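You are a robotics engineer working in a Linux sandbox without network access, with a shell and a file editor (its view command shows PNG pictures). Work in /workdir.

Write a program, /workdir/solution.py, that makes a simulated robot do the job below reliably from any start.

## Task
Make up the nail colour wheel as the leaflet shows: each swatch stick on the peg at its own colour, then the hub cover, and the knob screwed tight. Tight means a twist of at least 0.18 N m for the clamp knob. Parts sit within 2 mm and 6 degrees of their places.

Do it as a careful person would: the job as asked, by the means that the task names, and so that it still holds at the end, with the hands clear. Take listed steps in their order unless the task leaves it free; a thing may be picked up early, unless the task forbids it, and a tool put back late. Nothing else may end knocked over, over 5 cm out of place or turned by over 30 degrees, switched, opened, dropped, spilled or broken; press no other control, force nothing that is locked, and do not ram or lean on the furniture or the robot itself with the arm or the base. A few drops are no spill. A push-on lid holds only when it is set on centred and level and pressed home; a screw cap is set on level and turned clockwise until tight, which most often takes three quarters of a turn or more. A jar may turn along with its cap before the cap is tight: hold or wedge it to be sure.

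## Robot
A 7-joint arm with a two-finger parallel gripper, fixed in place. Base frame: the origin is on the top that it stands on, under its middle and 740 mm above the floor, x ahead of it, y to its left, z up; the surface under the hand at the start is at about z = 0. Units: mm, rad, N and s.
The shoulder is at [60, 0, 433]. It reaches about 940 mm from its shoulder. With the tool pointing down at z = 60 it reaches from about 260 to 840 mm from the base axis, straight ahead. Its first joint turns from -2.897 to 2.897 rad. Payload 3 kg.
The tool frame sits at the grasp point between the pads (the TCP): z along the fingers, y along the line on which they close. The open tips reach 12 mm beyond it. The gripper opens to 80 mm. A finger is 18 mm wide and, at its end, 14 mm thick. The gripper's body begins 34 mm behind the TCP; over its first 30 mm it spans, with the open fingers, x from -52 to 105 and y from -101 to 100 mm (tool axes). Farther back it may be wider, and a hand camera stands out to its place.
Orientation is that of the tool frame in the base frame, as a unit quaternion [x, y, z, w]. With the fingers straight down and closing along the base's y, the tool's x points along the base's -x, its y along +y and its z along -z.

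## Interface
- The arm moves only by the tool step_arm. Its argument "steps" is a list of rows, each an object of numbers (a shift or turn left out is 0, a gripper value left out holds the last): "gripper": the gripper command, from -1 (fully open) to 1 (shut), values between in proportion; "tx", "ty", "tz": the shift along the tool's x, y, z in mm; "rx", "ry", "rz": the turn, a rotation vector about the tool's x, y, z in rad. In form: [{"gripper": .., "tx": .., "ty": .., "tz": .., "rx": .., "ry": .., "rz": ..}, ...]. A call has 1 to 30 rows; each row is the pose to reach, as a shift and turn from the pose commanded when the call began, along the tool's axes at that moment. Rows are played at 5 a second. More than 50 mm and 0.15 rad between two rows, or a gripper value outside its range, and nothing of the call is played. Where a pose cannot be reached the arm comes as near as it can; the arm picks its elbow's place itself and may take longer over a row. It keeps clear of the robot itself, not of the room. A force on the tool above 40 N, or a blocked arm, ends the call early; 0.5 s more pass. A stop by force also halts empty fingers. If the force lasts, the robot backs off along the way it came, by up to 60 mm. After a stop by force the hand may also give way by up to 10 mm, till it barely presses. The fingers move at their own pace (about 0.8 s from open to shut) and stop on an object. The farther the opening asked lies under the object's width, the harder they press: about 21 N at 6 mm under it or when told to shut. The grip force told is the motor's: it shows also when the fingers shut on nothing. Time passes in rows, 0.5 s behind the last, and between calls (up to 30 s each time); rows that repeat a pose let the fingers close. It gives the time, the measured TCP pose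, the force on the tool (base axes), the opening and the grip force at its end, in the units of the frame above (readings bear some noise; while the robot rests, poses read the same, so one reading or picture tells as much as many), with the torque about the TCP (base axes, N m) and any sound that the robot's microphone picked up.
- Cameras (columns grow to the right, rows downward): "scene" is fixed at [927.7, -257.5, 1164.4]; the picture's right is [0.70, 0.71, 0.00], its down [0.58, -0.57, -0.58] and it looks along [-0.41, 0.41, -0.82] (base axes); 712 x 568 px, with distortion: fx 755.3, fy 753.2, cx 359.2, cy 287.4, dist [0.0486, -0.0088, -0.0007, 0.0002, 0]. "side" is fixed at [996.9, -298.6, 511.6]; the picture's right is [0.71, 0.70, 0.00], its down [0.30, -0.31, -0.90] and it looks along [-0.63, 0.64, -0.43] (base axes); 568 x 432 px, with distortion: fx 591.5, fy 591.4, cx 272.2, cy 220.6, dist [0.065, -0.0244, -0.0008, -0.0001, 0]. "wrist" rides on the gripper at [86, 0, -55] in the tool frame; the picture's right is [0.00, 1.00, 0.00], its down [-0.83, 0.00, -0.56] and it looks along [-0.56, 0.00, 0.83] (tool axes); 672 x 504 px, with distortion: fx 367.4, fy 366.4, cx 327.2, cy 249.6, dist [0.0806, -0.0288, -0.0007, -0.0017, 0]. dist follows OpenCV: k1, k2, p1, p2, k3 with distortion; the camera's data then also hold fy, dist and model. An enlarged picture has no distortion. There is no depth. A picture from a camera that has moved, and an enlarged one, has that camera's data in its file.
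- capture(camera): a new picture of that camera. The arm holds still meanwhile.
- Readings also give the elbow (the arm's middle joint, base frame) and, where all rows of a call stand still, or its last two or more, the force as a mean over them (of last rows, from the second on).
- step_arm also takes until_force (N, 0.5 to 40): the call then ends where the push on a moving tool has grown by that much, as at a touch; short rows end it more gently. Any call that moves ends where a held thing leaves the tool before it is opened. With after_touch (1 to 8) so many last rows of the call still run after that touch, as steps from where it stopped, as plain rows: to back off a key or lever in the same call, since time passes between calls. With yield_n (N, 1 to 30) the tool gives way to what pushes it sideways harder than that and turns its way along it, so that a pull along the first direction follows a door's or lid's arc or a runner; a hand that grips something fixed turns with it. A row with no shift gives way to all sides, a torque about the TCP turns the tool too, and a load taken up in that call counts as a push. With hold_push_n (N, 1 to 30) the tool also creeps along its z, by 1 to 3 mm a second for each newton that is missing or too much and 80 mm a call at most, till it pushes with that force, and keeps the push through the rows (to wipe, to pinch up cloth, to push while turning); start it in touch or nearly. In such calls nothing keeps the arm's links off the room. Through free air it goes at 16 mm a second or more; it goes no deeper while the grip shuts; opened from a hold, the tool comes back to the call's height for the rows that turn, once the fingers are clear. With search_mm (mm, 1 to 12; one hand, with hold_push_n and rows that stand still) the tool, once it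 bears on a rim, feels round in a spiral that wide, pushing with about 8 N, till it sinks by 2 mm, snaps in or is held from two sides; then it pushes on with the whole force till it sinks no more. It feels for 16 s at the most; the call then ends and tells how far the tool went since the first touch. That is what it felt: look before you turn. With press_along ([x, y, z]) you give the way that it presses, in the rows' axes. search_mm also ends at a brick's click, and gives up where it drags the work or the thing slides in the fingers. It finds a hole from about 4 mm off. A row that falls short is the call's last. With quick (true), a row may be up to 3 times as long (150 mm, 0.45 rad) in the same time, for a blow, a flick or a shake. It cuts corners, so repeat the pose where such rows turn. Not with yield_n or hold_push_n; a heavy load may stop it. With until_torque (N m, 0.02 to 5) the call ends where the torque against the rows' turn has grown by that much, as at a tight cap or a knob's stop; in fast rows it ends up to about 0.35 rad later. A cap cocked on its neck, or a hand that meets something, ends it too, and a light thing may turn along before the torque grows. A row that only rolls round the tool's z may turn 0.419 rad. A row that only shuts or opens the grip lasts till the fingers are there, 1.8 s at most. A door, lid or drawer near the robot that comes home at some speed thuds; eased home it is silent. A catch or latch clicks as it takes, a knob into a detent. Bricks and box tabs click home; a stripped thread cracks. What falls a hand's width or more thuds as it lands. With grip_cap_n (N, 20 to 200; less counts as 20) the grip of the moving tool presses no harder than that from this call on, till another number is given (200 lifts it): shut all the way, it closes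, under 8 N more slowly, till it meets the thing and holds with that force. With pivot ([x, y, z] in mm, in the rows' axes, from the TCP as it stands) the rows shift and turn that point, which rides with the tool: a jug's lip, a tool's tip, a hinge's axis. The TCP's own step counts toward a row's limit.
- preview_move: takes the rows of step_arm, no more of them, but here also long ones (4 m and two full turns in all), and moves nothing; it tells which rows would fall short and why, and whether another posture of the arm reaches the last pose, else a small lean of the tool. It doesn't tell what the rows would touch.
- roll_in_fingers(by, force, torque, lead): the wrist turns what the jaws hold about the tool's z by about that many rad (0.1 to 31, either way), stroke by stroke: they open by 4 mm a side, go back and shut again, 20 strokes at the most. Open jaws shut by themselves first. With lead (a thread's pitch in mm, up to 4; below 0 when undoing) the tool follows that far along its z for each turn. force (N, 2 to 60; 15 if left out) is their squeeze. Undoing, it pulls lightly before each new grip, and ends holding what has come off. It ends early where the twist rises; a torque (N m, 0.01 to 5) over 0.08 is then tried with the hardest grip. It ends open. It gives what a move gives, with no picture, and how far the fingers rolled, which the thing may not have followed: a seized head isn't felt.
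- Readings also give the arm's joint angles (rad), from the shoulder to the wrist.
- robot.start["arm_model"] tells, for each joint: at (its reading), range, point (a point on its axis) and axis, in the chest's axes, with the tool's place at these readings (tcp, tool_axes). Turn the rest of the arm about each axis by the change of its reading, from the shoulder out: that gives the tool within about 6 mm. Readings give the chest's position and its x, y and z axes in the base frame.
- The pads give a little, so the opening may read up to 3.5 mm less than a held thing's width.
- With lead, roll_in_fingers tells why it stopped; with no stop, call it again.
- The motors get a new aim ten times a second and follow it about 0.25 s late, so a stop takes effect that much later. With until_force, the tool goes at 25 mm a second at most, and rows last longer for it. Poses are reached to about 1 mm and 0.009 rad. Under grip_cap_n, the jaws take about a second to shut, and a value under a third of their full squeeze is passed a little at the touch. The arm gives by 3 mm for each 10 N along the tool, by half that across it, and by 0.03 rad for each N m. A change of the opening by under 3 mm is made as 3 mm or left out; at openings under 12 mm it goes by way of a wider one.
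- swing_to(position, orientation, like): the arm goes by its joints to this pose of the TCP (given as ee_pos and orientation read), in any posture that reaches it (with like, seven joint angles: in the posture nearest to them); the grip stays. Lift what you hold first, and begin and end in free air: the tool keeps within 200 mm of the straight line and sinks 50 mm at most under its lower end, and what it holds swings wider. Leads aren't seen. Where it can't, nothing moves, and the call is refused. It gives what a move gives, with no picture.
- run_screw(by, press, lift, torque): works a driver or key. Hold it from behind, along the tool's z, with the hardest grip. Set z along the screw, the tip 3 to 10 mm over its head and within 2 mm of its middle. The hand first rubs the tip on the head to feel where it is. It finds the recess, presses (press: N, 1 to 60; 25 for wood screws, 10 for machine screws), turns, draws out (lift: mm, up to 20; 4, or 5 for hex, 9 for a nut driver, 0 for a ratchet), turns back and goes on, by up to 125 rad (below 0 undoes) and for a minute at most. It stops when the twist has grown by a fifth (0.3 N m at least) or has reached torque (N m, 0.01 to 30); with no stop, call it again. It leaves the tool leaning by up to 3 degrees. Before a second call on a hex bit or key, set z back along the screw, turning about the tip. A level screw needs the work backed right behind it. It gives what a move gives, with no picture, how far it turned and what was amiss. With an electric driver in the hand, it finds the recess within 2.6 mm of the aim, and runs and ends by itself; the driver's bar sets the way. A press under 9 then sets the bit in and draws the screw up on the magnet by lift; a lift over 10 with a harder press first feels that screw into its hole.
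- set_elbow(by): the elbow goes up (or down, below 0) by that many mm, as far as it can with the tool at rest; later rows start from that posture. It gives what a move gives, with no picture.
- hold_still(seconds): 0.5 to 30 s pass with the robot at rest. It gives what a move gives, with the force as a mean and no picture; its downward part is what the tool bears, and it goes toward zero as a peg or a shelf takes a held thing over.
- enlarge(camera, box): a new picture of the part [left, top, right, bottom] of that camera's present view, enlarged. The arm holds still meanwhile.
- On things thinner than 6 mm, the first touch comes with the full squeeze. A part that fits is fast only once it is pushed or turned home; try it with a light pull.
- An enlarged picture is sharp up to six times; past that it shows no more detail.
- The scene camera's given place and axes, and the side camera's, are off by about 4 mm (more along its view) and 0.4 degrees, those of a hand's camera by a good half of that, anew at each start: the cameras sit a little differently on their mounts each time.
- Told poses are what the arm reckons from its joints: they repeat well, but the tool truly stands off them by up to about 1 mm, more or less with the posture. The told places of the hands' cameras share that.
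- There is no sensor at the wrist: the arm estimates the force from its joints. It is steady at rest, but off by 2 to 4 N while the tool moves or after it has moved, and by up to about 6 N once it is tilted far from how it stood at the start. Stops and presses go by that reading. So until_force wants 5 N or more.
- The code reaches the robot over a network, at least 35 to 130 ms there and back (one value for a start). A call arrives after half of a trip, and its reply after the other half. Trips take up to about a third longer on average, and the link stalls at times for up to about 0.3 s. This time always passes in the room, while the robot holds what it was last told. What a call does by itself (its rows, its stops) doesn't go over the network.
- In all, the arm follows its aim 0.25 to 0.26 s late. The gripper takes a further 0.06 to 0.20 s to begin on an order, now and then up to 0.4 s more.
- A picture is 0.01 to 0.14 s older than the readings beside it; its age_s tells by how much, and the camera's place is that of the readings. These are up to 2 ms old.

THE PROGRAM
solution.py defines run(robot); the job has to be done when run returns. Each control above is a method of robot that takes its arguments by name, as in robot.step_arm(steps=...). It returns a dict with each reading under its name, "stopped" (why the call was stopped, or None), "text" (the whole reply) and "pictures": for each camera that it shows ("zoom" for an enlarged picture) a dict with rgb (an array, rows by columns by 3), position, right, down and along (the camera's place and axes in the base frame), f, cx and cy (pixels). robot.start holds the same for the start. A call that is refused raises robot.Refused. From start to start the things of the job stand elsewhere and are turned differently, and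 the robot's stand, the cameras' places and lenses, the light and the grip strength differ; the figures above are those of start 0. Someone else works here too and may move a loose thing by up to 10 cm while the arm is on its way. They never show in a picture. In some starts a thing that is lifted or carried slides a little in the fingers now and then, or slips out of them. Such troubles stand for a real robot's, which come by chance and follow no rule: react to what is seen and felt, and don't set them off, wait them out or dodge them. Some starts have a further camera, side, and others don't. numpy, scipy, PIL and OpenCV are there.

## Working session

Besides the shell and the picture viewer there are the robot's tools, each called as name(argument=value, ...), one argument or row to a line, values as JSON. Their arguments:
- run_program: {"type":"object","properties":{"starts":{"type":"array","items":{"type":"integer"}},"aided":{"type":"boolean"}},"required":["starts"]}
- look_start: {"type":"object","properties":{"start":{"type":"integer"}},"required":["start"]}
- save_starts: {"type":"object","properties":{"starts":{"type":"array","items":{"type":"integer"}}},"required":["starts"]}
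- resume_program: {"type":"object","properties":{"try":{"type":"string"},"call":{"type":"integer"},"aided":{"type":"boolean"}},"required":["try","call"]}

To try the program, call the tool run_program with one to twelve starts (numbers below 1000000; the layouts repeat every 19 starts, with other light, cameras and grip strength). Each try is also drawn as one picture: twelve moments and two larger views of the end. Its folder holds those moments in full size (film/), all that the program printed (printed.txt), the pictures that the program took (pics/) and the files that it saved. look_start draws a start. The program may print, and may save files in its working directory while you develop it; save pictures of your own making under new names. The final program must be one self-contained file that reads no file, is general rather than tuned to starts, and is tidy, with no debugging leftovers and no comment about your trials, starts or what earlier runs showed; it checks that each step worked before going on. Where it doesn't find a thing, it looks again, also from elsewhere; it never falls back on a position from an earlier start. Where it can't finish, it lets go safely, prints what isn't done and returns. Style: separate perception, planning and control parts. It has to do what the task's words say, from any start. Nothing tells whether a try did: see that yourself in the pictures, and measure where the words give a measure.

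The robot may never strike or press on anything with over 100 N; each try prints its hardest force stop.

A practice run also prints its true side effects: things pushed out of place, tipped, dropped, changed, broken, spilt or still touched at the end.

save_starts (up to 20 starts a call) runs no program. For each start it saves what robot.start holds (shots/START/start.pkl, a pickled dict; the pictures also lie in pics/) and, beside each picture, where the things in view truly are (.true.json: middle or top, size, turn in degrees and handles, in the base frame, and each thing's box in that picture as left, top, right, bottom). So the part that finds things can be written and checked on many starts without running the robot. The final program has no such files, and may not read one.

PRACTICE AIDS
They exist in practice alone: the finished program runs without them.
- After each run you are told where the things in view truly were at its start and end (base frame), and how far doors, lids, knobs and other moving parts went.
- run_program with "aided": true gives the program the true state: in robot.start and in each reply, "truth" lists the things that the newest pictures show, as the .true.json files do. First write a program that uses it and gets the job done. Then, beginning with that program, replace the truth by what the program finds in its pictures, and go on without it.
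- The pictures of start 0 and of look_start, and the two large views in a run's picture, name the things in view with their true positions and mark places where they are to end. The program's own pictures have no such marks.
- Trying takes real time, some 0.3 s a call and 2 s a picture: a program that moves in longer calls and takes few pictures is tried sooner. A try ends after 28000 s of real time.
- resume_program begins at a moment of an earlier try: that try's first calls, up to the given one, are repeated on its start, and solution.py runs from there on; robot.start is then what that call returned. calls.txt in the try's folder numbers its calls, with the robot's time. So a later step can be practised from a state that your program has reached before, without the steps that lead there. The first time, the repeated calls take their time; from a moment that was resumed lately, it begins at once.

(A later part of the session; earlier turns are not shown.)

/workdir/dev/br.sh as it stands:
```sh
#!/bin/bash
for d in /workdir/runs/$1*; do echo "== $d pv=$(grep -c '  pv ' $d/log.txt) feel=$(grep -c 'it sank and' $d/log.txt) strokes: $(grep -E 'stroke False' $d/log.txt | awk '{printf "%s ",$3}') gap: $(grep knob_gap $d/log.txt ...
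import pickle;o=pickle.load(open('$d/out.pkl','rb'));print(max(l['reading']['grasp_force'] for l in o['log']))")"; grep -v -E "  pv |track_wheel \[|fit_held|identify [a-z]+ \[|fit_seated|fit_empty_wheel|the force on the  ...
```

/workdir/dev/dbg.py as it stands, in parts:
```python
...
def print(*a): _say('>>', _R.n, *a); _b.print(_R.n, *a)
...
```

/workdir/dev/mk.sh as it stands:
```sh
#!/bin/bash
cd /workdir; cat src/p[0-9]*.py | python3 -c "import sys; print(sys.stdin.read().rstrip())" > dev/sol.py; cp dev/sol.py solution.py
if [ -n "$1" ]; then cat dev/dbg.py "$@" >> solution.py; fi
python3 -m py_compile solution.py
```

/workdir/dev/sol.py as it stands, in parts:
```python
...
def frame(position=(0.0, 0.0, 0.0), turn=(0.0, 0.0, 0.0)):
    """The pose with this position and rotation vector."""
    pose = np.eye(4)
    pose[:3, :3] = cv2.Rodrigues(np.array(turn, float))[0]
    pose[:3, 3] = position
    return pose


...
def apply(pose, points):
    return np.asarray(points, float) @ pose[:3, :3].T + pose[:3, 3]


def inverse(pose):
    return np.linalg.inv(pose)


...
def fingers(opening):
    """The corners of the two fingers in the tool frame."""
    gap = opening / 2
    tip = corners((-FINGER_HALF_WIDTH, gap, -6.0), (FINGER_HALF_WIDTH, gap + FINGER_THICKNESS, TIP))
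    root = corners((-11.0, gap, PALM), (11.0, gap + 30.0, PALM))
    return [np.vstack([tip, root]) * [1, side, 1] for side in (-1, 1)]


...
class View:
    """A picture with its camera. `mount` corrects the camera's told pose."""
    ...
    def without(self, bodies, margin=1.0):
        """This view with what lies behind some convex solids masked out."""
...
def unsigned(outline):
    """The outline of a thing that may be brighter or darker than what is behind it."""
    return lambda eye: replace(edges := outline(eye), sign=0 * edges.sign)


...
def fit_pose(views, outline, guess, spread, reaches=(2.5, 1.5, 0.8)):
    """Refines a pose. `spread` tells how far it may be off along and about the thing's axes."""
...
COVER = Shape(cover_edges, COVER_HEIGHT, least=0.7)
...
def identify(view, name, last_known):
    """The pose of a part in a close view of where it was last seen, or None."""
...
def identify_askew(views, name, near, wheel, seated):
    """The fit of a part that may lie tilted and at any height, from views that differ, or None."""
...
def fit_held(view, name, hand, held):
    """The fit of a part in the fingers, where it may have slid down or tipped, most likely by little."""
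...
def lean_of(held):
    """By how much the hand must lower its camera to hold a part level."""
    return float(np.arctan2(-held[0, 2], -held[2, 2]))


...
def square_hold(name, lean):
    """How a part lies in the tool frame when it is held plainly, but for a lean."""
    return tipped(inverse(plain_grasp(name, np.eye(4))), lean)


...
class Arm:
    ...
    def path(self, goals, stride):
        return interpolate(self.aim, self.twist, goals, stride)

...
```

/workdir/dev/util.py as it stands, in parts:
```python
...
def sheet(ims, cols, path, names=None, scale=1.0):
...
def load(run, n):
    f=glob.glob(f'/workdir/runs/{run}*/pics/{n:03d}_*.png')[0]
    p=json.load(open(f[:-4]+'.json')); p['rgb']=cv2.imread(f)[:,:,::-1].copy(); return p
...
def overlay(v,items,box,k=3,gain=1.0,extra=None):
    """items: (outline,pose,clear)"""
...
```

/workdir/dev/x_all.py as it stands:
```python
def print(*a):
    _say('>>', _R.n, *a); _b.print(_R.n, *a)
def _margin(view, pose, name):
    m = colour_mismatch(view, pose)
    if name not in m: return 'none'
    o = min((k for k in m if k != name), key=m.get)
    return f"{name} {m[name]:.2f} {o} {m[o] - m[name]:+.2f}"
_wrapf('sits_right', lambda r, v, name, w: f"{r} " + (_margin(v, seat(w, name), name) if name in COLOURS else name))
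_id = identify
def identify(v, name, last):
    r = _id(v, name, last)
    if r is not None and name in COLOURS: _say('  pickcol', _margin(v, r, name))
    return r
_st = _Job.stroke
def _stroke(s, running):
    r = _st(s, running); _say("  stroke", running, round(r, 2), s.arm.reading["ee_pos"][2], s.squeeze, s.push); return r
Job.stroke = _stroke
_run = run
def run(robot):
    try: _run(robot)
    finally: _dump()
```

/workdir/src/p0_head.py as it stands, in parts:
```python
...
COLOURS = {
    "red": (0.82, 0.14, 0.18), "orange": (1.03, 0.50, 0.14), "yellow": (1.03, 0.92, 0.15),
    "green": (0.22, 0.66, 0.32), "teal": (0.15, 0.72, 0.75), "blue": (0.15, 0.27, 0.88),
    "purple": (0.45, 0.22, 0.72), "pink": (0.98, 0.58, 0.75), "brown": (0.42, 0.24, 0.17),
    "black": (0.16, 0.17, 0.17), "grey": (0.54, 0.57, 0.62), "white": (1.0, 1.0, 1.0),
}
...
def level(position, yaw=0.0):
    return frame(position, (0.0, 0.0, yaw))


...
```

View /workdir/runs/045_start203/film.png

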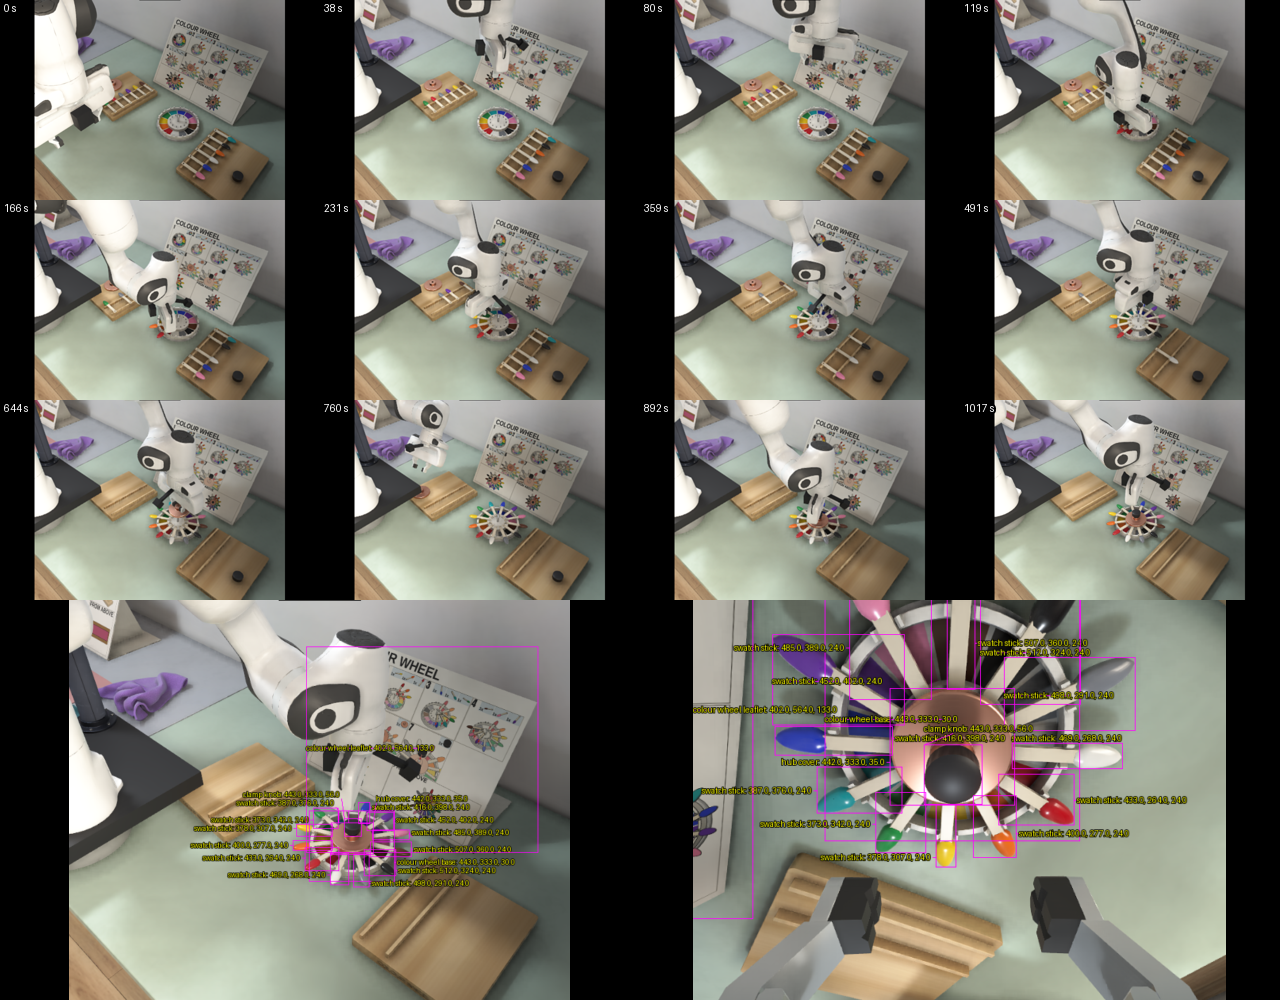

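```bash
cd /workdir && ls runs/045_start203/pics | grep png | sed -n 62,82p | tr '\n' ' '; echo; sed -n 375,430p runs/045_start203/calls.txt | tr '\n' ';'; python3 - <<'EOF'
import glob,cv2,numpy as np,json
fs=sorted(glob.glob('/workdir/runs/045_start203/pics/*_wrist.png'))
fs=[f for f in fs if 415<=int(f.split('/')[-1][:3])<=560]
print([f.split('/')[-1][:3] for f in fs])
ims=[]
for f in fs[:20]:
    im=cv2.resize(cv2.imread(f),(336,252),interpolation=cv2.INTER_AREA)
    cv2.putText(im,f.split('/')[-1][:3],(4,18),0,0.6,(0,255,255),2)
    ims.append(im)
    j=json.load(open(f[:-4]+'.json'))
    print(f.split('/')[-1][:3],np.round(j['position'],1),np.round(j['along'],2))
while len(ims)%4: ims.append(np.zeros_like(ims[0]))
cv2.imwrite('/workdir/dev/o203.png',np.vstack([np.hstack(ims[i:i+4]) for i in range(0,len(ims),4)]))
EOF
```

```text
411_wrist.png 416_wrist.png 421_wrist.png 430_wrist.png 433_wrist.png 449_wrist.png 451_wrist.png 457_wrist.png 459_wrist.png 480_wrist.png 483_wrist.png 503_wrist.png 507_wrist.png 527_wrist.png 530_wrist.png 541_wrist.png 543_wrist.png 549_wrist.png 557_wrist.png 565_wrist.png 567_wrist.png 
375 591.0 s step_arm;376 592.3 s set_elbow;377 595.1 s step_arm;378 596.4 s step_arm;379 597.4 s set_elbow;380 597.6 s preview_move;381 597.7 s preview_move;382 601.3 s step_arm;383 601.4 s capture;384 601.6 s preview_move;385 604.4 s step_arm;386 604.5 s capture;387 607.0 s preview_move;388 609.9 s step_arm;389 611.0 s set_elbow;390 617.4 s step_arm;391 631.4 s step_arm;392 634.1 s step_arm;393 636.0 s step_arm;394 637.4 s step_arm;395 638.8 s step_arm;396 640.0 s step_arm;397 643.1 s step_arm;398 644.2 s set_elbow;399 646.8 s step_arm;400 647.0 s capture;401 649.0 s step_arm;402 649.1 s capture;403 650.6 s step_arm;404 652.5 s step_arm;405 658.2 s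 step_arm;406 659.6 s step_arm;407 661.1 s step_arm;408 661.2 s capture;409 663.0 s step_arm;410 663.1 s capture;411 664.7 s step_arm;412 666.5 s step_arm;413 672.6 s step_arm;414 674.1 s step_arm;415 675.9 s step_arm;416 677.1 s set_elbow;417 681.1 s step_arm;418 682.4 s step_arm;419 684.6 s step_arm;420 686.0 s step_arm;421 687.5 s step_arm;422 688.5 s step_arm;423 691.5 s step_arm;424 692.6 s step_arm;425 693.8 s step_arm;426 694.7 s set_elbow;427 694.9 s preview_move;428 695.0 s preview_move;429 710.2 s step_arm;430 710.3 s capture;['416', '421', '430', '433', '449', '451', '457', '459', '480', '483', '503', '507', '527', '530', '541', '543', '549', '557']
416 [340.8 340.  185.6] [ 0.56 -0.05 -0.83]
421 [562.5 321.7 185. ] [-0.56  0.05 -0.83]
430 [144.1 376.5 155.5] [-0.33 -0.45 -0.83]
433 [180.2 349.4 175.7] [-0.33 -0.45 -0.83]
449 [400.1 288.5 193.5] [ 0.25  0.22 -0.94]
451 [413.3 299.2 184.4] [ 0.11  0.09 -0.99]
457 [413.7 299.6 210.3] [ 0.11  0.09 -0.99]
459 [412.2 297.4 183.5] [ 0.13  0.1  -0.99]
480 [ 90.4 227.7 183.7] [ 0.03  0.08 -1.  ]
483 [ 53.6 254.9 201.4] [ 0.03  0.08 -1.  ]
503 [ 94.4 251.7 184.9] [ 0.01 -0.1  -1.  ]
507 [ 48.5 260.4 200.1] [ 0.01 -0.1  -1.  ]
527 [100.4 251.6 185.3] [-0.04 -0.09 -0.99]
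530 [ 64.8 281.6 200.6] [-0.04 -0.09 -0.99]
541 [406.  291.6 200.4] [ 0.19  0.17 -0.97]
543 [405.1 291.5 174.7] [ 0.18  0.16 -0.97]
549 [408.5 294.5 180.8] [ 0.19  0.16 -0.97]
557 [662.6 235.8 151.5] [ 0.53  0.2  -0.83]
```

View /workdir/dev/o203.png

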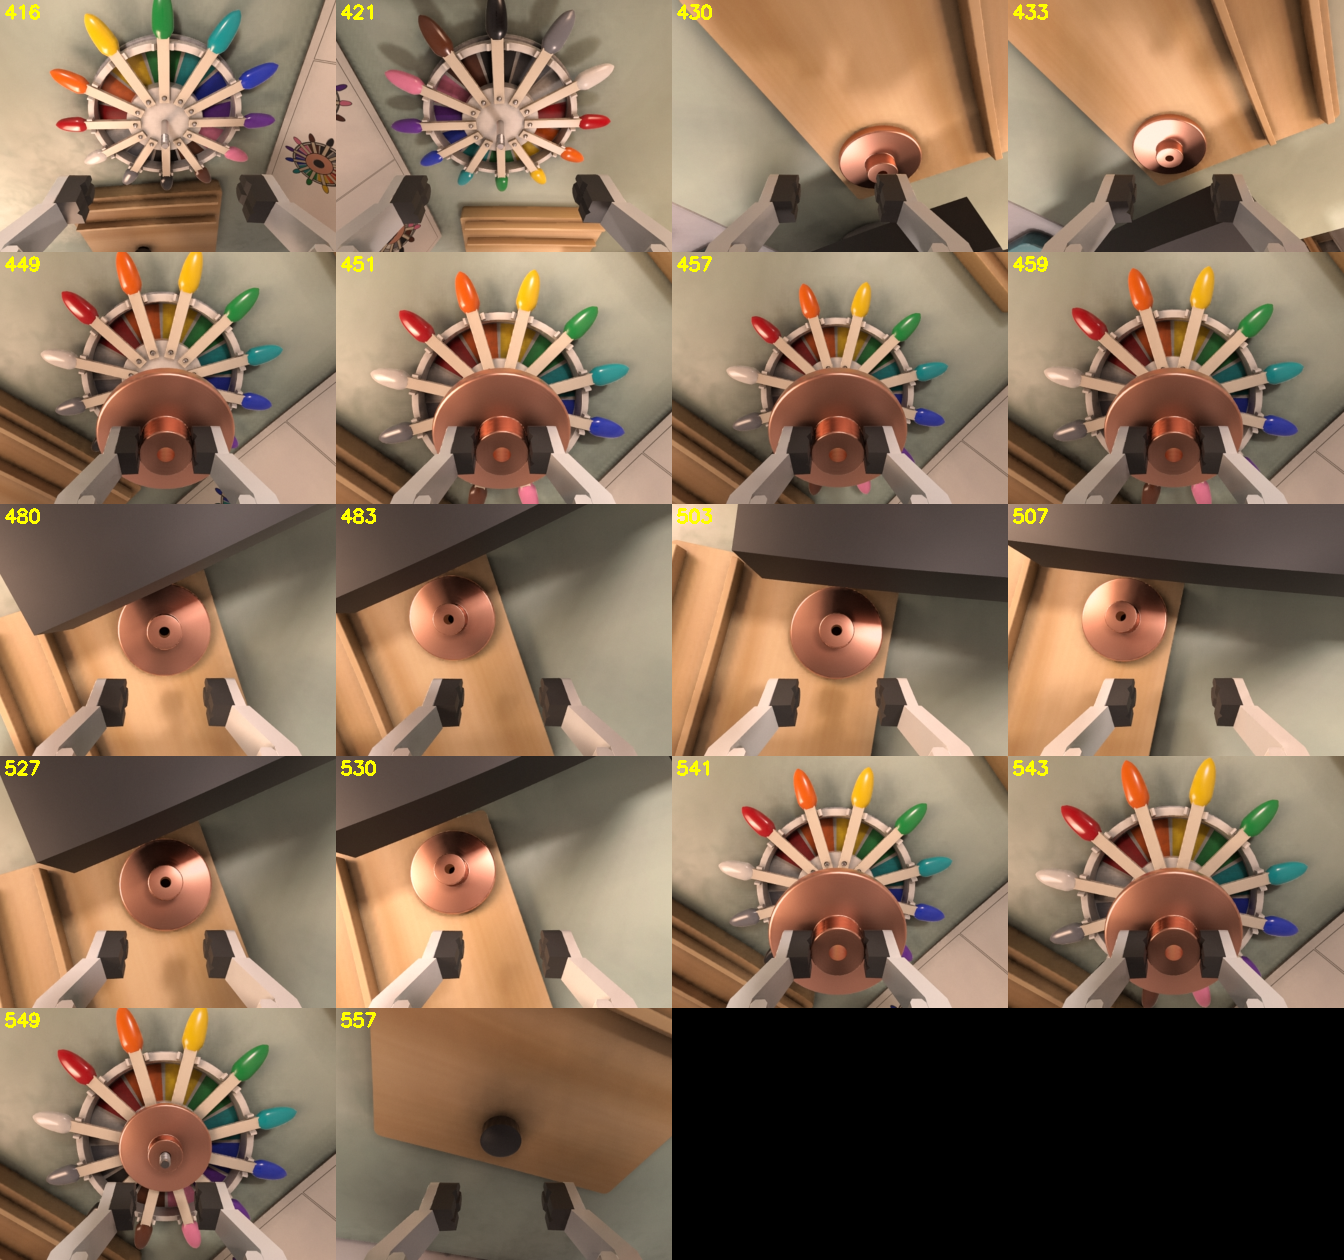

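```bash
cd /workdir && cat dev/util.py; cat dev/t_held.py; cat dev/dbg.py | head -80; cat runs/045_start203/pics/449_wrist.json
```

```text
import pickle, numpy as np, cv2
def sheet(ims, cols, path, names=None, scale=1.0):
    out=[]
    h=max(i.shape[0] for i in ims); w=max(i.shape[1] for i in ims)
    for k,i in enumerate(ims):
        c=np.zeros((h,w,3),np.uint8); c[:i.shape[0],:i.shape[1]]=i[:,:,::-1]
        if scale!=1: c=cv2.resize(c,None,fx=scale,fy=scale,interpolation=cv2.INTER_AREA)
        if names: cv2.putText(c,str(names[k]),(5,20),0,0.6,(0,255,255),2)
        out.append(c)
    while len(out)%cols: out.append(out[0]*0)
    cv2.imwrite(path,np.vstack([np.hstack(out[i:i+cols]) for i in range(0,len(out),cols)]))
import json, glob, os
def load(run, n):
    f=glob.glob(f'/workdir/runs/{run}*/pics/{n:03d}_*.png')[0]
    p=json.load(open(f[:-4]+'.json')); p['rgb']=cv2.imread(f)[:,:,::-1].copy(); return p
def draw(view, outline, pose, im=None, clear=None, k=1):
    import sol
    im=view.image.astype(np.uint8).copy() if im is None else im
    m=sol.match_edges(view,outline,pose,1.1,clear); e=m.errors(view,pose)
    for p,f,r in zip(view.project(sol.apply(pose,m.edges.point)),m.found,e):
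        cv2.circle(im,tuple(int(round(x)) for x in p),k,(0,255,0) if f and abs(r)<0.45 else (255,0,0),-1)
    return im
def overlay(v,items,box,k=3,gain=1.0,extra=None):
    """items: (outline,pose,clear)"""
    import sol
    x0,y0,x1,y1=box
    im=cv2.resize(np.clip(v.image[y0:y1,x0:x1]*gain,0,255).astype(np.uint8),None,fx=k,fy=k,interpolation=cv2.INTER_CUBIC)
    P=lambda q: tuple(int(round(x)) for x in (q-[x0,y0]+0.5)*k-0.5)
    for outline,p,clear in items:
        m=sol.match_edges(v if clear is None else clear,outline,p,1.2); e=m.errors(p)
        for q,f,r,s in zip(v.project(sol.apply(p,m.edges.point)),m.found,e,m.scale):
            cv2.circle(im,P(q),2 if k>1 else 1,(0,255,0) if f and abs(r)<max(0.45,0.9/s) else (255,0,0),-1)
    if extra is not None:
        for q in v.project(extra): cv2.circle(im,P(q),1,(0,128,255),-1)
    return im
def entry(o,n):
    import sol
    l=[l for l in o['log'] if l['n']==n][0]; r=l['reading']
    H=sol.frame(r['ee_pos'],sol.Rotation.from_quat(r['orientation']).as_rotvec())
    v=sol.View(l['pic'],o['mount']); v=v.without([sol.apply(H,f) for f in sol.fingers(r['width'])],0.3)
    return v,H,l
np.set_printoptions(suppress=True,linewidth=200)
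def p6(P,ref=np.eye(4)):
    import sol
    d=sol.difference(ref,P); return f"{d[:3].round(2)} {np.degrees(d[3:]).round(2)}"
import sys,pickle,inspect; sys.path.insert(0,'dev')
import os; os.environ['OMP_NUM_THREADS']='1'; os.environ['OPENBLAS_NUM_THREADS']='1'
from sol import *; from util import *
import sol
from multiprocessing import Pool
cv2.setNumThreads(1)
D=pickle.load(open('dev/held.pkl','rb'))
IDX=sorted(set([32,57,61,62,69,70,211,212,239,273,294,315,341,373,390,405,406,485,486,507,508,557,558,559,611,614,616,617,620,621,624,625,626,627,632,633,636,637,642,643,671,682,683,686,687,712,721,722,771,772,789]+list(range(0,len(D),8)))) if len(sys.argv)<2 else range(len(D))
def view(d):
    v=View(d['pic'],d['mount']).without([apply(d['H'],f) for f in fingers(d['width'])],0.3)
    return v.without([post_solid(d['wheel'])])
def one(i):
    d=D[i]; a=d['name'] if 'name' in inspect.signature(fit_held).parameters else SHAPES[d['name']]
    f=fit_held(view(d),a,d['H'],d['held0'])
    mid={'cover':(0,0,-COVER_HEIGHT/2),'knob':(0,0,-KNOB_HEIGHT/2)}.get(d['name'],(38.6,0,-0.5))
    return i,np.degrees(tilt(f.pose)),apply(f.pose,mid)-d['truth']['centre'],f.quality,difference(d['H']@d['held0'],f.pose),np.degrees(tilt(d['H']@d['held0']))
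if __name__=='__main__':
    with Pool(os.cpu_count()) as p: R=p.map(one,IDX)
    bad=0
    for i,t,e,q,df,t0 in R:
        d=D[i]
        if abs(t-d['truth']['tilt'])>3 or np.abs(e).max()>2.2 or q<0.62:
            bad+=1; print(i,d['run'],d['n'],d['name'],'lean',round(np.degrees(lean_of(d['held0']))),'tilt',round(t,1),'true',d['truth']['tilt'],'stay',round(t0,1),e.round(1),round(q,2),df[:3].round(1),np.degrees(df[3:]).round(1))
    print(bad,len(R))
    print('true tips', sorted([abs(D[i]['truth']['tilt']-round(t0)) for i,t,e,q,df,t0 in R])[-40:])

import pickle as _pk, builtins as _b, time as _time
np.set_printoptions(suppress=True, linewidth=200)
_LOG = []; _TXT = []
def _say(*a): _TXT.append(" ".join(map(str, a)))
def _p6(P, ref=None):
    d = difference(np.eye(4) if ref is None else ref, P)
    return f"{d[:3].round(1)} {np.degrees(d[3:]).round(1)}"
def _sup(f): return f"q={f.quality:.2f} " + " ".join(f"{k[:3]}:{v:.2f}" for k, v in f.support.items())
class _Robot:
    def __init__(s, r): s._r = r; s.start = r.start; s.Refused = r.Refused; s.n = 0; s.truth = None; s.last = r.start; s.job = None
    def __getattr__(s, name):
        def call(**kw):
            s.n += 1
            r = getattr(s._r, name)(**kw)
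            if r.get('truth'): s.truth = r['truth']
            if name in ('capture', 'enlarge'):
                j = s.job; pic = dict(list(r['pictures'].values())[0]); pic['rgb'] = np.asarray(pic['rgb'], np.uint8)
                _LOG.append(dict(n=s.n, pic=pic, reading={k: v for k, v in s.last.items() if k != 'pictures'}, truth=r.get('truth'),
                                 wheel=j.wheel, held=j.held, seated=list(j.seated), parts=dict(j.parts)))
            elif name == 'preview_move':
                if 'every row' not in r['text']: _say('   pv', s.n, r['text'][17:170])
            else:
                s.last = r
                t = r['text'].split('time_s')[0].strip().replace('\n', ' ')
                if r.get('stopped') or 'sound' in r or name not in ('step_arm', 'set_elbow') or t:
                    _say(f"   [{s.n} {r['time_s']:.0f}s {name}] {r['ee_pos']} F={r['force']} T={r['ft_torque']} w={r['width']} {(r.get('stopped') or '')[11:150]} {r.get('sound','')} | {t[:250]}")
            return r
        return call
def _wrapf(name, show):
    f = globals()[name]
    def g(*a, **k):
        r = f(*a, **k); _say(f"  {_R.n} {name}", show(r, *a)); return r
    globals()[name] = g
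_wrapf('fit_held', lambda r, v, s, hand, held: _p6(r.pose, hand @ held) + ' ' + _sup(r))
_wrapf('fit_seated', lambda r, v, name, w: name + ' ' + _sup(r))
_wrapf('track_wheel', lambda r, v, g, s: None if r is None else _p6(r, g))
_wrapf('identify', lambda r, v, name, last: f"{name} " + ('None' if r is None else f"{r[:3,3].round(1)} {_p6(r, last[name])}"))
_wrapf('fit_empty_wheel', lambda r, *a: f"{_p6(r.pose)} {_sup(r)}")
def print(*a): _say('>>', _R.n, *a); _b.print(_R.n, *a)
_Job = Job
class Job(_Job):
    def __init__(s, robot):
        global _R
        _R = _Robot(robot); _R.job = s
        super().__init__(_R)
def _dump():
    j = _R.job
    open('log.txt', 'w').write("\n".join(_TXT) + "\n")
    _pk.dump(dict(log=_LOG, mount=j.arm.mount, wheel=j.wheel, parts=j.parts, homes=j.homes, seated=j.seated, open_space=j.open_space), open('out.pkl', 'wb'))
_cg = _Job.choose_grasp
def _choose(s, name, f):
    r = _cg(s, name, f)
    if r is None: _say('  NO grasp', name); return r
    g = r[0]; d = difference(plain_grasp(name, s.parts[name]), g)
    if np.abs(d[3:5]).max() > 0.01 or (name in COLOURS and abs(d[5]) > 0.01) or np.abs(d[:3]).max() > 1: _say('  grasp', name, d[:3].round(1), np.degrees(d[3:]).round(0), round(r[1]), round(twist(g), 2))
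    return r
Job.choose_grasp = _choose
_wrapf('identify_askew', lambda r, v, name, *a: f"{name} " + ('None' if r is None else f"{_p6(r.pose)} {_sup(r)}"))
_note = Arm.note
def _note2(s, reading, aim):
    r = _note(s, reading, aim)
    if not r and not reading['stopped']: _say('   miss', _R.n, _p6(s.pose, aim), s.pose[:3, 3], round(twist(aim), 2), reading['joint angles'])
    return r
Arm.note = _note2
_wrapf('knob_gap', lambda r, *a: r and round(r, 2))
_wrapf('find_wheel', lambda r, v, g, s: None if r is None else _p6(r, g))
_wrapf('spot_wheel', lambda r, *a: [round(x[0], 2) for x in r])


def tilt(pose):
    return float(np.arccos(np.clip(pose[2, 2], -1.0, 1.0)))
{"position": [400.1, 288.5, 193.5], "right": [-0.648, 0.7616, 0.0033], "down": [0.7196, 0.6109, 0.3301], "along": [0.2495, 0.2162, -0.944], "f": 367.4, "cx": 327.2, "cy": 249.6, "fy": 366.4, "dist": [0.0806, -0.0288, -0.0007, -0.0017, 0], "model": "radial", "age_s": 0.026}
```

```bash
cd /workdir && cp solution.py dev/solution_045.py && dev/mk.sh dev/x_all.py && echo built
```

```text
built
```

run_program(
  starts=[203,200,211],
  aided=true,
)

```text
start 203: the program ran to its end; ended at 818 s after 511 calls; force stops 0; side effects: none; picture: runs/046_start203/film.png
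truly, at the start (base frame, mm): colour wheel base middle [453.0, 334.0, 30.0], turned 177.0 degrees; swatch stick middle [206.0, 241.0, 34.0], turned 174.0 degrees; swatch stick middle [630.0, 305.0, 34.0], turned 1.0 degrees; swatch stick middle [218.0, 355.0, 34.0], turned 174.0 degrees; swatch stick middle [203.0, 204.0, 34.0], turned 174.0 degrees; swatch stick middle [629.0, 381.0, 34.0], turned 1.0 degrees; swatch stick middle [631.0, 229.0, 34.0], turned 1.0 degrees; swatch stick middle [214.0, 317.0, 34.0], turned 174.0 degrees; swatch stick middle [632.0, 191.0, 34.0], turned 1.0 degrees; swatch stick middle [221.0, 393.0, 34.0], turned 174.0 degrees; swatch stick middle [629.0, 343.0, 34.0], turned 1.0 degrees; swatch stick middle [210.0, 279.0, 34.0], turned 174.0 degrees; swatch stick middle [631.0, 267.0, 34.0], turned 1.0 degrees; hub cover middle [97.0, 309.0, 31.0], turned 174.0 degrees; clamp knob middle [746.0, 268.0, 31.0], turned -179.0 degrees
truly, at the end (base frame, mm): colour wheel base middle [442.0, 331.0, 30.0], turned 176.0 degrees; swatch stick middle [437.0, 262.0, 24.0], turned -94.0 degrees; swatch stick middle [403.0, 273.0, 24.0], turned -124.0 degrees; swatch stick middle [380.0, 300.0, 24.0], turned -154.0 degrees; swatch stick middle [373.0, 336.0, 24.0], turned 175.0 degrees; swatch stick middle [384.0, 370.0, 24.0], turned 146.0 degrees; swatch stick middle [412.0, 394.0, 24.0], turned 116.0 degrees; swatch stick middle [447.0, 401.0, 24.0], turned 86.0 degrees; swatch stick middle [481.0, 389.0, 24.0], turned 56.0 degrees; swatch stick middle [505.0, 362.0, 24.0], turned 26.0 degrees; swatch stick middle [512.0, 326.0, 24.0], turned -4.0 degrees; swatch stick middle [500.0, 292.0, 24.0], turned -34.0 degrees; swatch stick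 middle [473.0, 269.0, 24.0], turned -64.0 degrees; hub cover middle [442.0, 331.0, 35.0], turned -21.0 degrees; clamp knob middle [442.0, 331.0, 56.0], turned 152.0 degrees; colour wheel leaflet middle [402.0, 564.0, 133.0], turned 0.0 degrees
509 the knob bore a twist of 0.35 N m
511 the wheel is made up

start 200: the program ran to its end; ended at 827 s after 523 calls; force stops 0; side effects: none; picture: runs/046_start200/film.png
truly, at the start (base frame, mm): colour wheel base middle [485.0, 268.0, 30.0], turned -73.0 degrees; swatch stick middle [269.0, 199.0, 34.0], turned 178.0 degrees; swatch stick middle [694.0, 212.0, 34.0], turned 16.0 degrees; swatch stick middle [273.0, 313.0, 34.0], turned 178.0 degrees; swatch stick middle [267.0, 161.0, 34.0], turned 178.0 degrees; swatch stick middle [673.0, 284.0, 34.0], turned 16.0 degrees; swatch stick middle [716.0, 139.0, 34.0], turned 16.0 degrees; swatch stick middle [272.0, 275.0, 34.0], turned 178.0 degrees; swatch stick middle [727.0, 102.0, 34.0], turned 16.0 degrees; swatch stick middle [275.0, 351.0, 34.0], turned 178.0 degrees; swatch stick middle [684.0, 248.0, 34.0], turned 16.0 degrees; swatch stick middle [270.0, 237.0, 34.0], turned 178.0 degrees; swatch stick middle [705.0, 175.0, 34.0], turned 16.0 degrees; hub cover middle [156.0, 260.0, 31.0], turned 178.0 degrees; clamp knob middle [816.0, 207.0, 31.0], turned -164.0 degrees; colour wheel parts board middle [218.0, 258.0, 16.0], turned -2.0 degrees
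truly, at the end (base frame, mm): colour wheel base middle [483.0, 261.0, 30.0], turned -74.0 degrees; swatch stick middle [550.0, 280.0, 24.0], turned 16.0 degrees; swatch stick middle [551.0, 244.0, 24.0], turned -14.0 degrees; swatch stick middle [533.0, 213.0, 24.0], turned -44.0 degrees; swatch stick middle [502.0, 194.0, 24.0], turned -74.0 degrees; swatch stick middle [466.0, 194.0, 24.0], turned -104.0 degrees; swatch stick middle [434.0, 211.0, 24.0], turned -134.0 degrees; swatch stick middle [416.0, 243.0, 24.0], turned -164.0 degrees; swatch stick middle [415.0, 278.0, 24.0], turned 166.0 degrees; swatch stick middle [433.0, 309.0, 24.0], turned 136.0 degrees; swatch stick middle [463.0, 328.0, 24.0], turned 106.0 degrees; swatch stick middle [500.0, 329.0, 24.0], turned 75.0 degrees; swatch stick middle [531.0, 311.0, 24.0], turned 46.0 degrees; hub cover middle [482.0, 261.0, 35.0], turned 179.0 degrees; clamp knob middle [483.0, 261.0, 56.0], turned 162.0 degrees; colour wheel leaflet middle [428.0, 519.0, 133.0], turned 0.0 degrees
386 cover: the fingers did not close on it
521 the knob bore a twist of 0.38 N m
523 the wheel is made up

start 211: the program ran to its end; ended at 842 s after 535 calls; force stops 0; side effects: none; picture: runs/046_start211/film.png
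truly, at the start (base frame, mm): colour wheel base middle [440.0, 301.0, 30.0], turned 87.0 degrees; swatch stick middle [193.0, 221.0, 34.0], turned -172.0 degrees; swatch stick middle [633.0, 308.0, 34.0], turned 0.0 degrees; swatch stick middle [178.0, 334.0, 34.0], turned -172.0 degrees; swatch stick middle [198.0, 183.0, 34.0], turned -172.0 degrees; swatch stick middle [633.0, 384.0, 34.0], turned 0.0 degrees; swatch stick middle [633.0, 232.0, 34.0], turned 0.0 degrees; swatch stick middle [183.0, 296.0, 34.0], turned -172.0 degrees; swatch stick middle [633.0, 194.0, 34.0], turned 0.0 degrees; swatch stick middle [173.0, 371.0, 34.0], turned -172.0 degrees; swatch stick middle [633.0, 346.0, 34.0], turned 0.0 degrees; swatch stick middle [188.0, 258.0, 34.0], turned -172.0 degrees; swatch stick middle [633.0, 270.0, 34.0], turned 0.0 degrees; hub cover middle [71.0, 262.0, 31.0], turned -172.0 degrees; clamp knob middle [748.0, 269.0, 31.0], turned 180.0 degrees; colour wheel parts board middle [686.0, 289.0, 16.0], turned 0.0 degrees
truly, at the end (base frame, mm): colour wheel base middle [433.0, 300.0, 30.0], turned 74.0 degrees; swatch stick middle [367.0, 321.0, 24.0], turned 164.0 degrees; swatch stick middle [386.0, 351.0, 24.0], turned 134.0 degrees; swatch stick middle [417.0, 368.0, 24.0], turned 103.0 degrees; swatch stick middle [453.0, 368.0, 24.0], turned 74.0 degrees; swatch stick middle [484.0, 349.0, 24.0], turned 44.0 degrees; swatch stick middle [501.0, 318.0, 24.0], turned 14.0 degrees; swatch stick middle [500.0, 281.0, 24.0], turned -16.0 degrees; swatch stick middle [482.0, 251.0, 24.0], turned -46.0 degrees; swatch stick middle [450.0, 233.0, 24.0], turned -76.0 degrees; swatch stick middle [414.0, 233.0, 24.0], turned -106.0 degrees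; swatch stick middle [383.0, 252.0, 24.0], turned -136.0 degrees; swatch stick middle [366.0, 284.0, 24.0], turned -167.0 degrees; hub cover middle [433.0, 301.0, 35.0], turned 127.0 degrees; clamp knob middle [433.0, 300.0, 56.0], turned 134.0 degrees; colour wheel parts board middle [686.0, 289.0, 16.0], turned 0.0 degrees
533 the knob bore a twist of 0.27 N m
535 the wheel is made up
```

```bash
cd /workdir && dev/mk.sh; dev/br.sh 046 200 | grep -v -E "miss|track_wheel None"; grep -n -E "cover" runs/046_start203/log.txt | head -20; cat > dev/t_203.py <<'EOF'
import sys; sys.path.insert(0,'dev')
from sol import *; from util import *
o=pickle.load(open('runs/046_start203/out.pkl','rb'))
l=o['log'][-1]; r=l['reading']; H=frame(r['ee_pos'],Rotation.from_quat(r['orientation']).as_rotvec())
CAM=inverse(H)@View(l['pic']).told
print(p6(o['mount']))
def get(n):
    p=load('045_start203',n); v=View(p,o['mount']); H=v.told@inverse(CAM)
    return v.without([apply(H,f) for f in fingers(27.0)],0.3),H
if __name__=='__main__':
  for n in (449,451,457,459,541,543):
    v,H=get(n)
    print(n,'hand lean',round(np.arccos(-H[2,2]),3))
    for lean in np.arange(-0.55,-0.05,0.05):
        best=max((fit_pose([v],unsigned(cover_edges),H@frame((0,0,z))@square_hold('cover',lean),COVER.play,(1.5,1.0,0.6)) for z in np.arange(-6,6,1.0)),key=lambda f:f.evidence)
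        h=inverse(H)@best.pose
        print('   ',round(lean,2),'->',round(lean_of(h),3),h[:3,3].round(1),round(best.quality,2),round(best.evidence,2),{k:round(x,2) for k,x in best.support.items()})
EOF
python3 dev/t_203.py
```

```text
== /workdir/runs/046_start200 pv=0 feel=2 strokes: 0.26 0.43 0.44  gap: -0.65 -0.72 -0.7 -0.62  grip 44.6
>> 386 cover: the fingers did not close on it
  396 identify_askew cover [180.3 203.9  41.4] [ 0.2 -0.5 -0. ] q=0.88 bor:1.00 bos:0.87 dis:0.81
== /workdir/runs/046_start203 pv=0 feel=5 strokes: 0.45 0.29 0.31  gap: -0.61 -0.63 -0.63 -0.6  grip 23.5
== /workdir/runs/046_start211 pv=3 feel=5 strokes: -0.01 -0.02 0.26 0.18 0.38  gap: -0.37 -0.44 -0.49 0.1  grip 25.6
  533 find_wheel [ 0.9 -2.3 -0.2] [ 0.   0.  -9.3]
147:  385 identify cover [ 97.1 308.   41. ] [ 1.9 -0.8  0.2] [ 0.  0. -0.]
153:  404 fit_seated cover q=0.99 bos:1.00 dis:0.98
154:  404 sits_right True cover
[-1.23  2.14 -0.46] [-0.15  0.1   0.07]
449 hand lean 0.262
    -0.55 -> -0.568 [ 2.9 -0.1  1.6] 0.64 6.08 {'bore': 0.2, 'boss': 0.9, 'disc': 0.85}
    -0.5 -> -0.517 [ 2.2 -0.2  4.2] 0.65 6.13 {'bore': 0.4, 'boss': 1.0, 'disc': 0.65}
    -0.45 -> -0.424 [ 1.9 -0.5  4.5] 0.62 5.83 {'bore': 0.3, 'boss': 1.0, 'disc': 0.65}
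    -0.4 -> -0.408 [ 2.9 -0.5  3.5] 0.61 5.76 {'bore': 0.25, 'boss': 1.0, 'disc': 0.66}
    -0.35 -> -0.342 [ 2.5 -0.5  4.4] 0.57 5.74 {'bore': 0.3, 'boss': 1.0, 'disc': 0.53}
    -0.3 -> -0.277 [ 1.1 -0.3 -3. ] 0.83 7.56 {'bore': 1.0, 'boss': 1.0, 'disc': 0.61}
    -0.25 -> -0.235 [ 1.2 -0.4 -2.9] 0.88 8.0 {'bore': 1.0, 'boss': 0.9, 'disc': 0.77}
    -0.2 -> -0.227 [ 1.7 -0.3 -3.5] 0.84 7.64 {'bore': 1.0, 'boss': 0.9, 'disc': 0.69}
    -0.15 -> -0.154 [ 1.5 -0.3 -3.3] 0.76 7.04 {'bore': 1.0, 'boss': 1.0, 'disc': 0.44}
    -0.1 -> -0.124 [ 1.1 -0.3 -2.8] 0.73 6.84 {'bore': 0.95, 'boss': 1.0, 'disc': 0.42}
451 hand lean 0.453
    -0.55 -> -0.583 [2.8 0.1 1. ] 0.62 5.82 {'bore': 0.2, 'boss': 0.7, 'disc': 0.91}
    -0.5 -> -0.529 [ 2.2 -0.1  2.2] 0.59 5.84 {'bore': 0.1, 'boss': 1.0, 'disc': 0.74}
    -0.45 -> -0.465 [ 1.6 -0.1 -5.3] 0.6 5.26 {'bore': 0.3, 'boss': 0.9, 'disc': 0.7}
    -0.4 -> -0.426 [ 1.1 -0.1 -5.6] 0.71 6.11 {'bore': 0.4, 'boss': 1.0, 'disc': 0.82}
    -0.35 -> -0.35 [ 2.8 -0.2 -4.8] 0.7 6.15 {'bore': 0.6, 'boss': 1.0, 'disc': 0.62}
    -0.3 -> -0.292 [ 1.4 -0.4 -3.3] 0.78 7.1 {'bore': 0.8, 'boss': 1.0, 'disc': 0.66}
    -0.25 -> -0.236 [ 0.9 -0.3 -2.7] 0.84 7.79 {'bore': 1.0, 'boss': 0.9, 'disc': 0.69}
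    -0.2 -> -0.233 [ 1.2 -0.3 -3. ] 0.85 7.83 {'bore': 1.0, 'boss': 0.9, 'disc': 0.71}
    -0.15 -> -0.161 [ 1.  -0.4 -2.9] 0.79 7.41 {'bore': 1.0, 'boss': 1.0, 'disc': 0.53}
    -0.1 -> -0.119 [ 1.3 -0.3 -3. ] 0.77 7.34 {'bore': 1.0, 'boss': 1.0, 'disc': 0.49}
457 hand lean 0.457
    -0.55 -> -0.55 [ 2.1 -0.1  4. ] 0.62 6.25 {'bore': 0.35, 'boss': 1.0, 'disc': 0.63}
    -0.5 -> -0.507 [ 2.6 -0.1  3.6] 0.57 5.75 {'bore': 0.35, 'boss': 1.0, 'disc': 0.5}
    -0.45 -> -0.41 [ 1.2 -0.4  5.2] 0.65 6.3 {'bore': 0.3, 'boss': 0.92, 'disc': 0.76}
    -0.4 -> -0.411 [ 0.9 -0.1 -5.7] 0.72 5.93 {'bore': 0.5, 'boss': 1.0, 'disc': 0.74}
    -0.35 -> -0.38 [2.6 0.1 3.5] 0.61 5.84 {'bore': 0.25, 'boss': 1.0, 'disc': 0.65}
    -0.3 -> -0.294 [ 2.4 -0.4 -4.3] 0.64 5.84 {'bore': 0.65, 'boss': 0.9, 'disc': 0.5}
    -0.25 -> -0.211 [ 1.  -0.4 -2.9] 0.8 7.28 {'bore': 1.0, 'boss': 0.8, 'disc': 0.66}
    -0.2 -> -0.208 [ 1.4 -0.4 -3.3] 0.82 7.34 {'bore': 1.0, 'boss': 0.8, 'disc': 0.69}
    -0.15 -> -0.152 [ 1.2 -0.4 -3.1] 0.73 6.89 {'bore': 1.0, 'boss': 1.0, 'disc': 0.39}
    -0.1 -> -0.12 [ 1.4 -0.4 -3.2] 0.74 6.88 {'bore': 1.0, 'boss': 1.0, 'disc': 0.41}
459 hand lean 0.432
    -0.55 -> -0.553 [ 2.3 -0.1  3.8] 0.58 6.15 {'bore': 0.3, 'boss': 1.0, 'disc': 0.57}
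    -0.5 -> -0.499 [ 2.4 -0.3  3.8] 0.54 5.57 {'bore': 0.3, 'boss': 0.92, 'disc': 0.5}
    -0.45 -> -0.418 [ 1.7 -0.1  4.9] 0.61 6.07 {'bore': 0.3, 'boss': 1.0, 'disc': 0.62}
    -0.4 -> -0.39 [ 2.4 -0.2  4. ] 0.65 6.3 {'bore': 0.4, 'boss': 1.0, 'disc': 0.62}
    -0.35 -> -0.389 [ 2.6 -0.5  3.8] 0.63 5.84 {'bore': 0.4, 'boss': 0.92, 'disc': 0.62}
    -0.3 -> -0.284 [ 2.3 -0.4 -4.1] 0.69 6.23 {'bore': 0.7, 'boss': 1.0, 'disc': 0.51}
    -0.25 -> -0.208 [ 1.7 -0.4 -3.4] 0.88 7.94 {'bore': 1.0, 'boss': 0.9, 'disc': 0.77}
    -0.2 -> -0.207 [ 1.6 -0.4 -3.4] 0.88 7.95 {'bore': 1.0, 'boss': 0.9, 'disc': 0.77}
    -0.15 -> -0.147 [ 1.3 -0.4 -3.2] 0.8 7.52 {'bore': 1.0, 'boss': 1.0, 'disc': 0.56}
    -0.1 -> -0.119 [ 1.  -0.4 -2.9] 0.8 7.49 {'bore': 1.0, 'boss': 1.0, 'disc': 0.54}
541 hand lean 0.345
    -0.55 -> -0.575 [3.1 0.1 5.3] 0.71 6.27 {'bore': 0.4, 'boss': 1.0, 'disc': 0.8}
    -0.5 -> -0.488 [ 2.3 -0.3 -0.8] 0.71 6.63 {'bore': 0.6, 'boss': 1.0, 'disc': 0.61}
    -0.45 -> -0.421 [ 0.6 -0.3  0.6] 0.83 8.13 {'bore': 1.0, 'boss': 0.91, 'disc': 0.63}
    -0.4 -> -0.4 [ 0.6 -0.3  0.6] 0.85 8.36 {'bore': 1.0, 'boss': 0.82, 'disc': 0.74}
    -0.35 -> -0.342 [-0.2 -0.3  1.2] 1.0 9.71 {'bore': 1.0, 'boss': 1.0, 'disc': 1.0}
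    -0.3 -> -0.322 [ 1.7 -0.3  0. ] 0.9 8.5 {'bore': 1.0, 'boss': 0.91, 'disc': 0.82}
    -0.25 -> -0.252 [ 1.8 -0.3 -0.3] 0.75 7.34 {'bore': 0.9, 'boss': 1.0, 'disc': 0.5}
    -0.2 -> -0.222 [ 1.2 -0.2  0. ] 0.69 6.84 {'bore': 0.75, 'boss': 1.0, 'disc': 0.49}
    -0.15 -> -0.152 [ 0.9 -0.1  1.3] 0.7 6.89 {'bore': 0.75, 'boss': 1.0, 'disc': 0.51}
    -0.1 -> -0.09 [1.2 0.  1.4] 0.71 6.95 {'bore': 0.6, 'boss': 1.0, 'disc': 0.63}
543 hand lean 0.352
    -0.55 -> -0.565 [3.4 0.1 4.9] 0.67 6.25 {'bore': 0.4, 'boss': 1.0, 'disc': 0.7}
    -0.5 -> -0.494 [ 2.3 -0.3 -0.9] 0.74 7.11 {'bore': 0.65, 'boss': 1.0, 'disc': 0.65}
    -0.45 -> -0.42 [ 0.6 -0.3  0.6] 0.85 8.66 {'bore': 1.0, 'boss': 0.91, 'disc': 0.7}
    -0.4 -> -0.385 [ 0.5 -0.3  0.7] 0.87 8.99 {'bore': 1.0, 'boss': 0.91, 'disc': 0.76}
    -0.35 -> -0.341 [ 0.6 -0.3  0.8] 0.81 8.3 {'bore': 1.0, 'boss': 0.91, 'disc': 0.62}
    -0.3 -> -0.327 [ 2.4 -0.4 -0.5] 0.8 7.72 {'bore': 1.0, 'boss': 0.8, 'disc': 0.65}
    -0.25 -> -0.252 [ 1.5 -0.4  0.3] 0.73 7.47 {'bore': 0.85, 'boss': 1.0, 'disc': 0.49}
    -0.2 -> -0.215 [ 2.  -0.3 -0.5] 0.72 7.14 {'bore': 0.85, 'boss': 1.0, 'disc': 0.47}
    -0.15 -> -0.154 [ 0.7 -0.1  1.5] 0.7 6.83 {'bore': 0.8, 'boss': 1.0, 'disc': 0.46}
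    -0.1 -> -0.089 [ 0.8 -0.2  1.6] 0.71 7.18 {'bore': 0.7, 'boss': 1.0, 'disc': 0.58}
```

```bash
cd /workdir && cat > dev/t_203b.py <<'EOF'
import sys; sys.path.insert(0,'dev')
from t_203 import *
vs=[]
for n in (430,433):
    p=load('045_start203',n); v=View(p,o['mount']); H=v.told@inverse(CAM)
    vs.append(v.without([apply(H,f) for f in fingers(42.0)],0.3))
last={'cover':level((97,308,41))}
r=identify(vs[0],'cover',last); print('identify',None if r is None else p6(r))
f=identify_askew(vs,'cover',np.array([97,308,41.]),o['wheel'],list(COLOURS)); print(p6(f.pose),f.quality,f.support)
ims=[overlay(v,[(unsigned(cover_edges),f.pose,None)],(230,200,470,400),3) for v in vs]
v,H=get(449)
for dz in (0,1,2,3,4,5):
  held=frame((0,0,dz))@square_hold('cover',-0.262)
  g=fit_held(v,'cover',H,held); h=inverse(H)@g.pose
  print(dz,held[:3,3].round(1),'->',round(lean_of(h),3),h[:3,3].round(1),round(g.quality,2),round(g.evidence,2))
best=fit_pose([v],unsigned(cover_edges),H@frame((0,0,-3))@square_hold('cover',-0.25),COVER.play,(1.5,1.0,0.6))
ims.append(overlay(v,[(unsigned(cover_edges),best.pose,None)],(170,210,490,490),2))
ims.append(overlay(v,[(unsigned(cover_edges),g.pose,None)],(170,210,490,490),2))
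sheet(ims,2,'dev/o203b.png')
EOF
python3 dev/t_203b.py
```

```text
[-1.23  2.14 -0.46] [-0.15  0.1   0.07]
identify None
[ 95.4  239.84  38.81] [0.39 0.06 0.  ] 0.8329541042020594 {'bore': 0.75, 'boss': 0.8275862068965517, 'disc': 0.8725490196078431}
0 [ 1.6  0.  -0.1] -> -0.234 [ 1.5 -0.4 -3.1] 0.85 7.72
1 [1.6 0.  0.9] -> -0.206 [ 1.5 -0.4 -3.1] 0.72 6.55
2 [1.6 0.  1.9] -> -0.237 [0.4 0.2 6.5] 0.59 5.67
3 [1.6 0.  2.9] -> -0.237 [0.5 0.2 6.3] 0.59 5.66
4 [1.6 0.  3.9] -> -0.258 [ 0.7 -0.4  6.8] 0.58 5.75
5 [1.6 0.  4.9] -> -0.269 [1.7 0.1 4.9] 0.51 5.1
```

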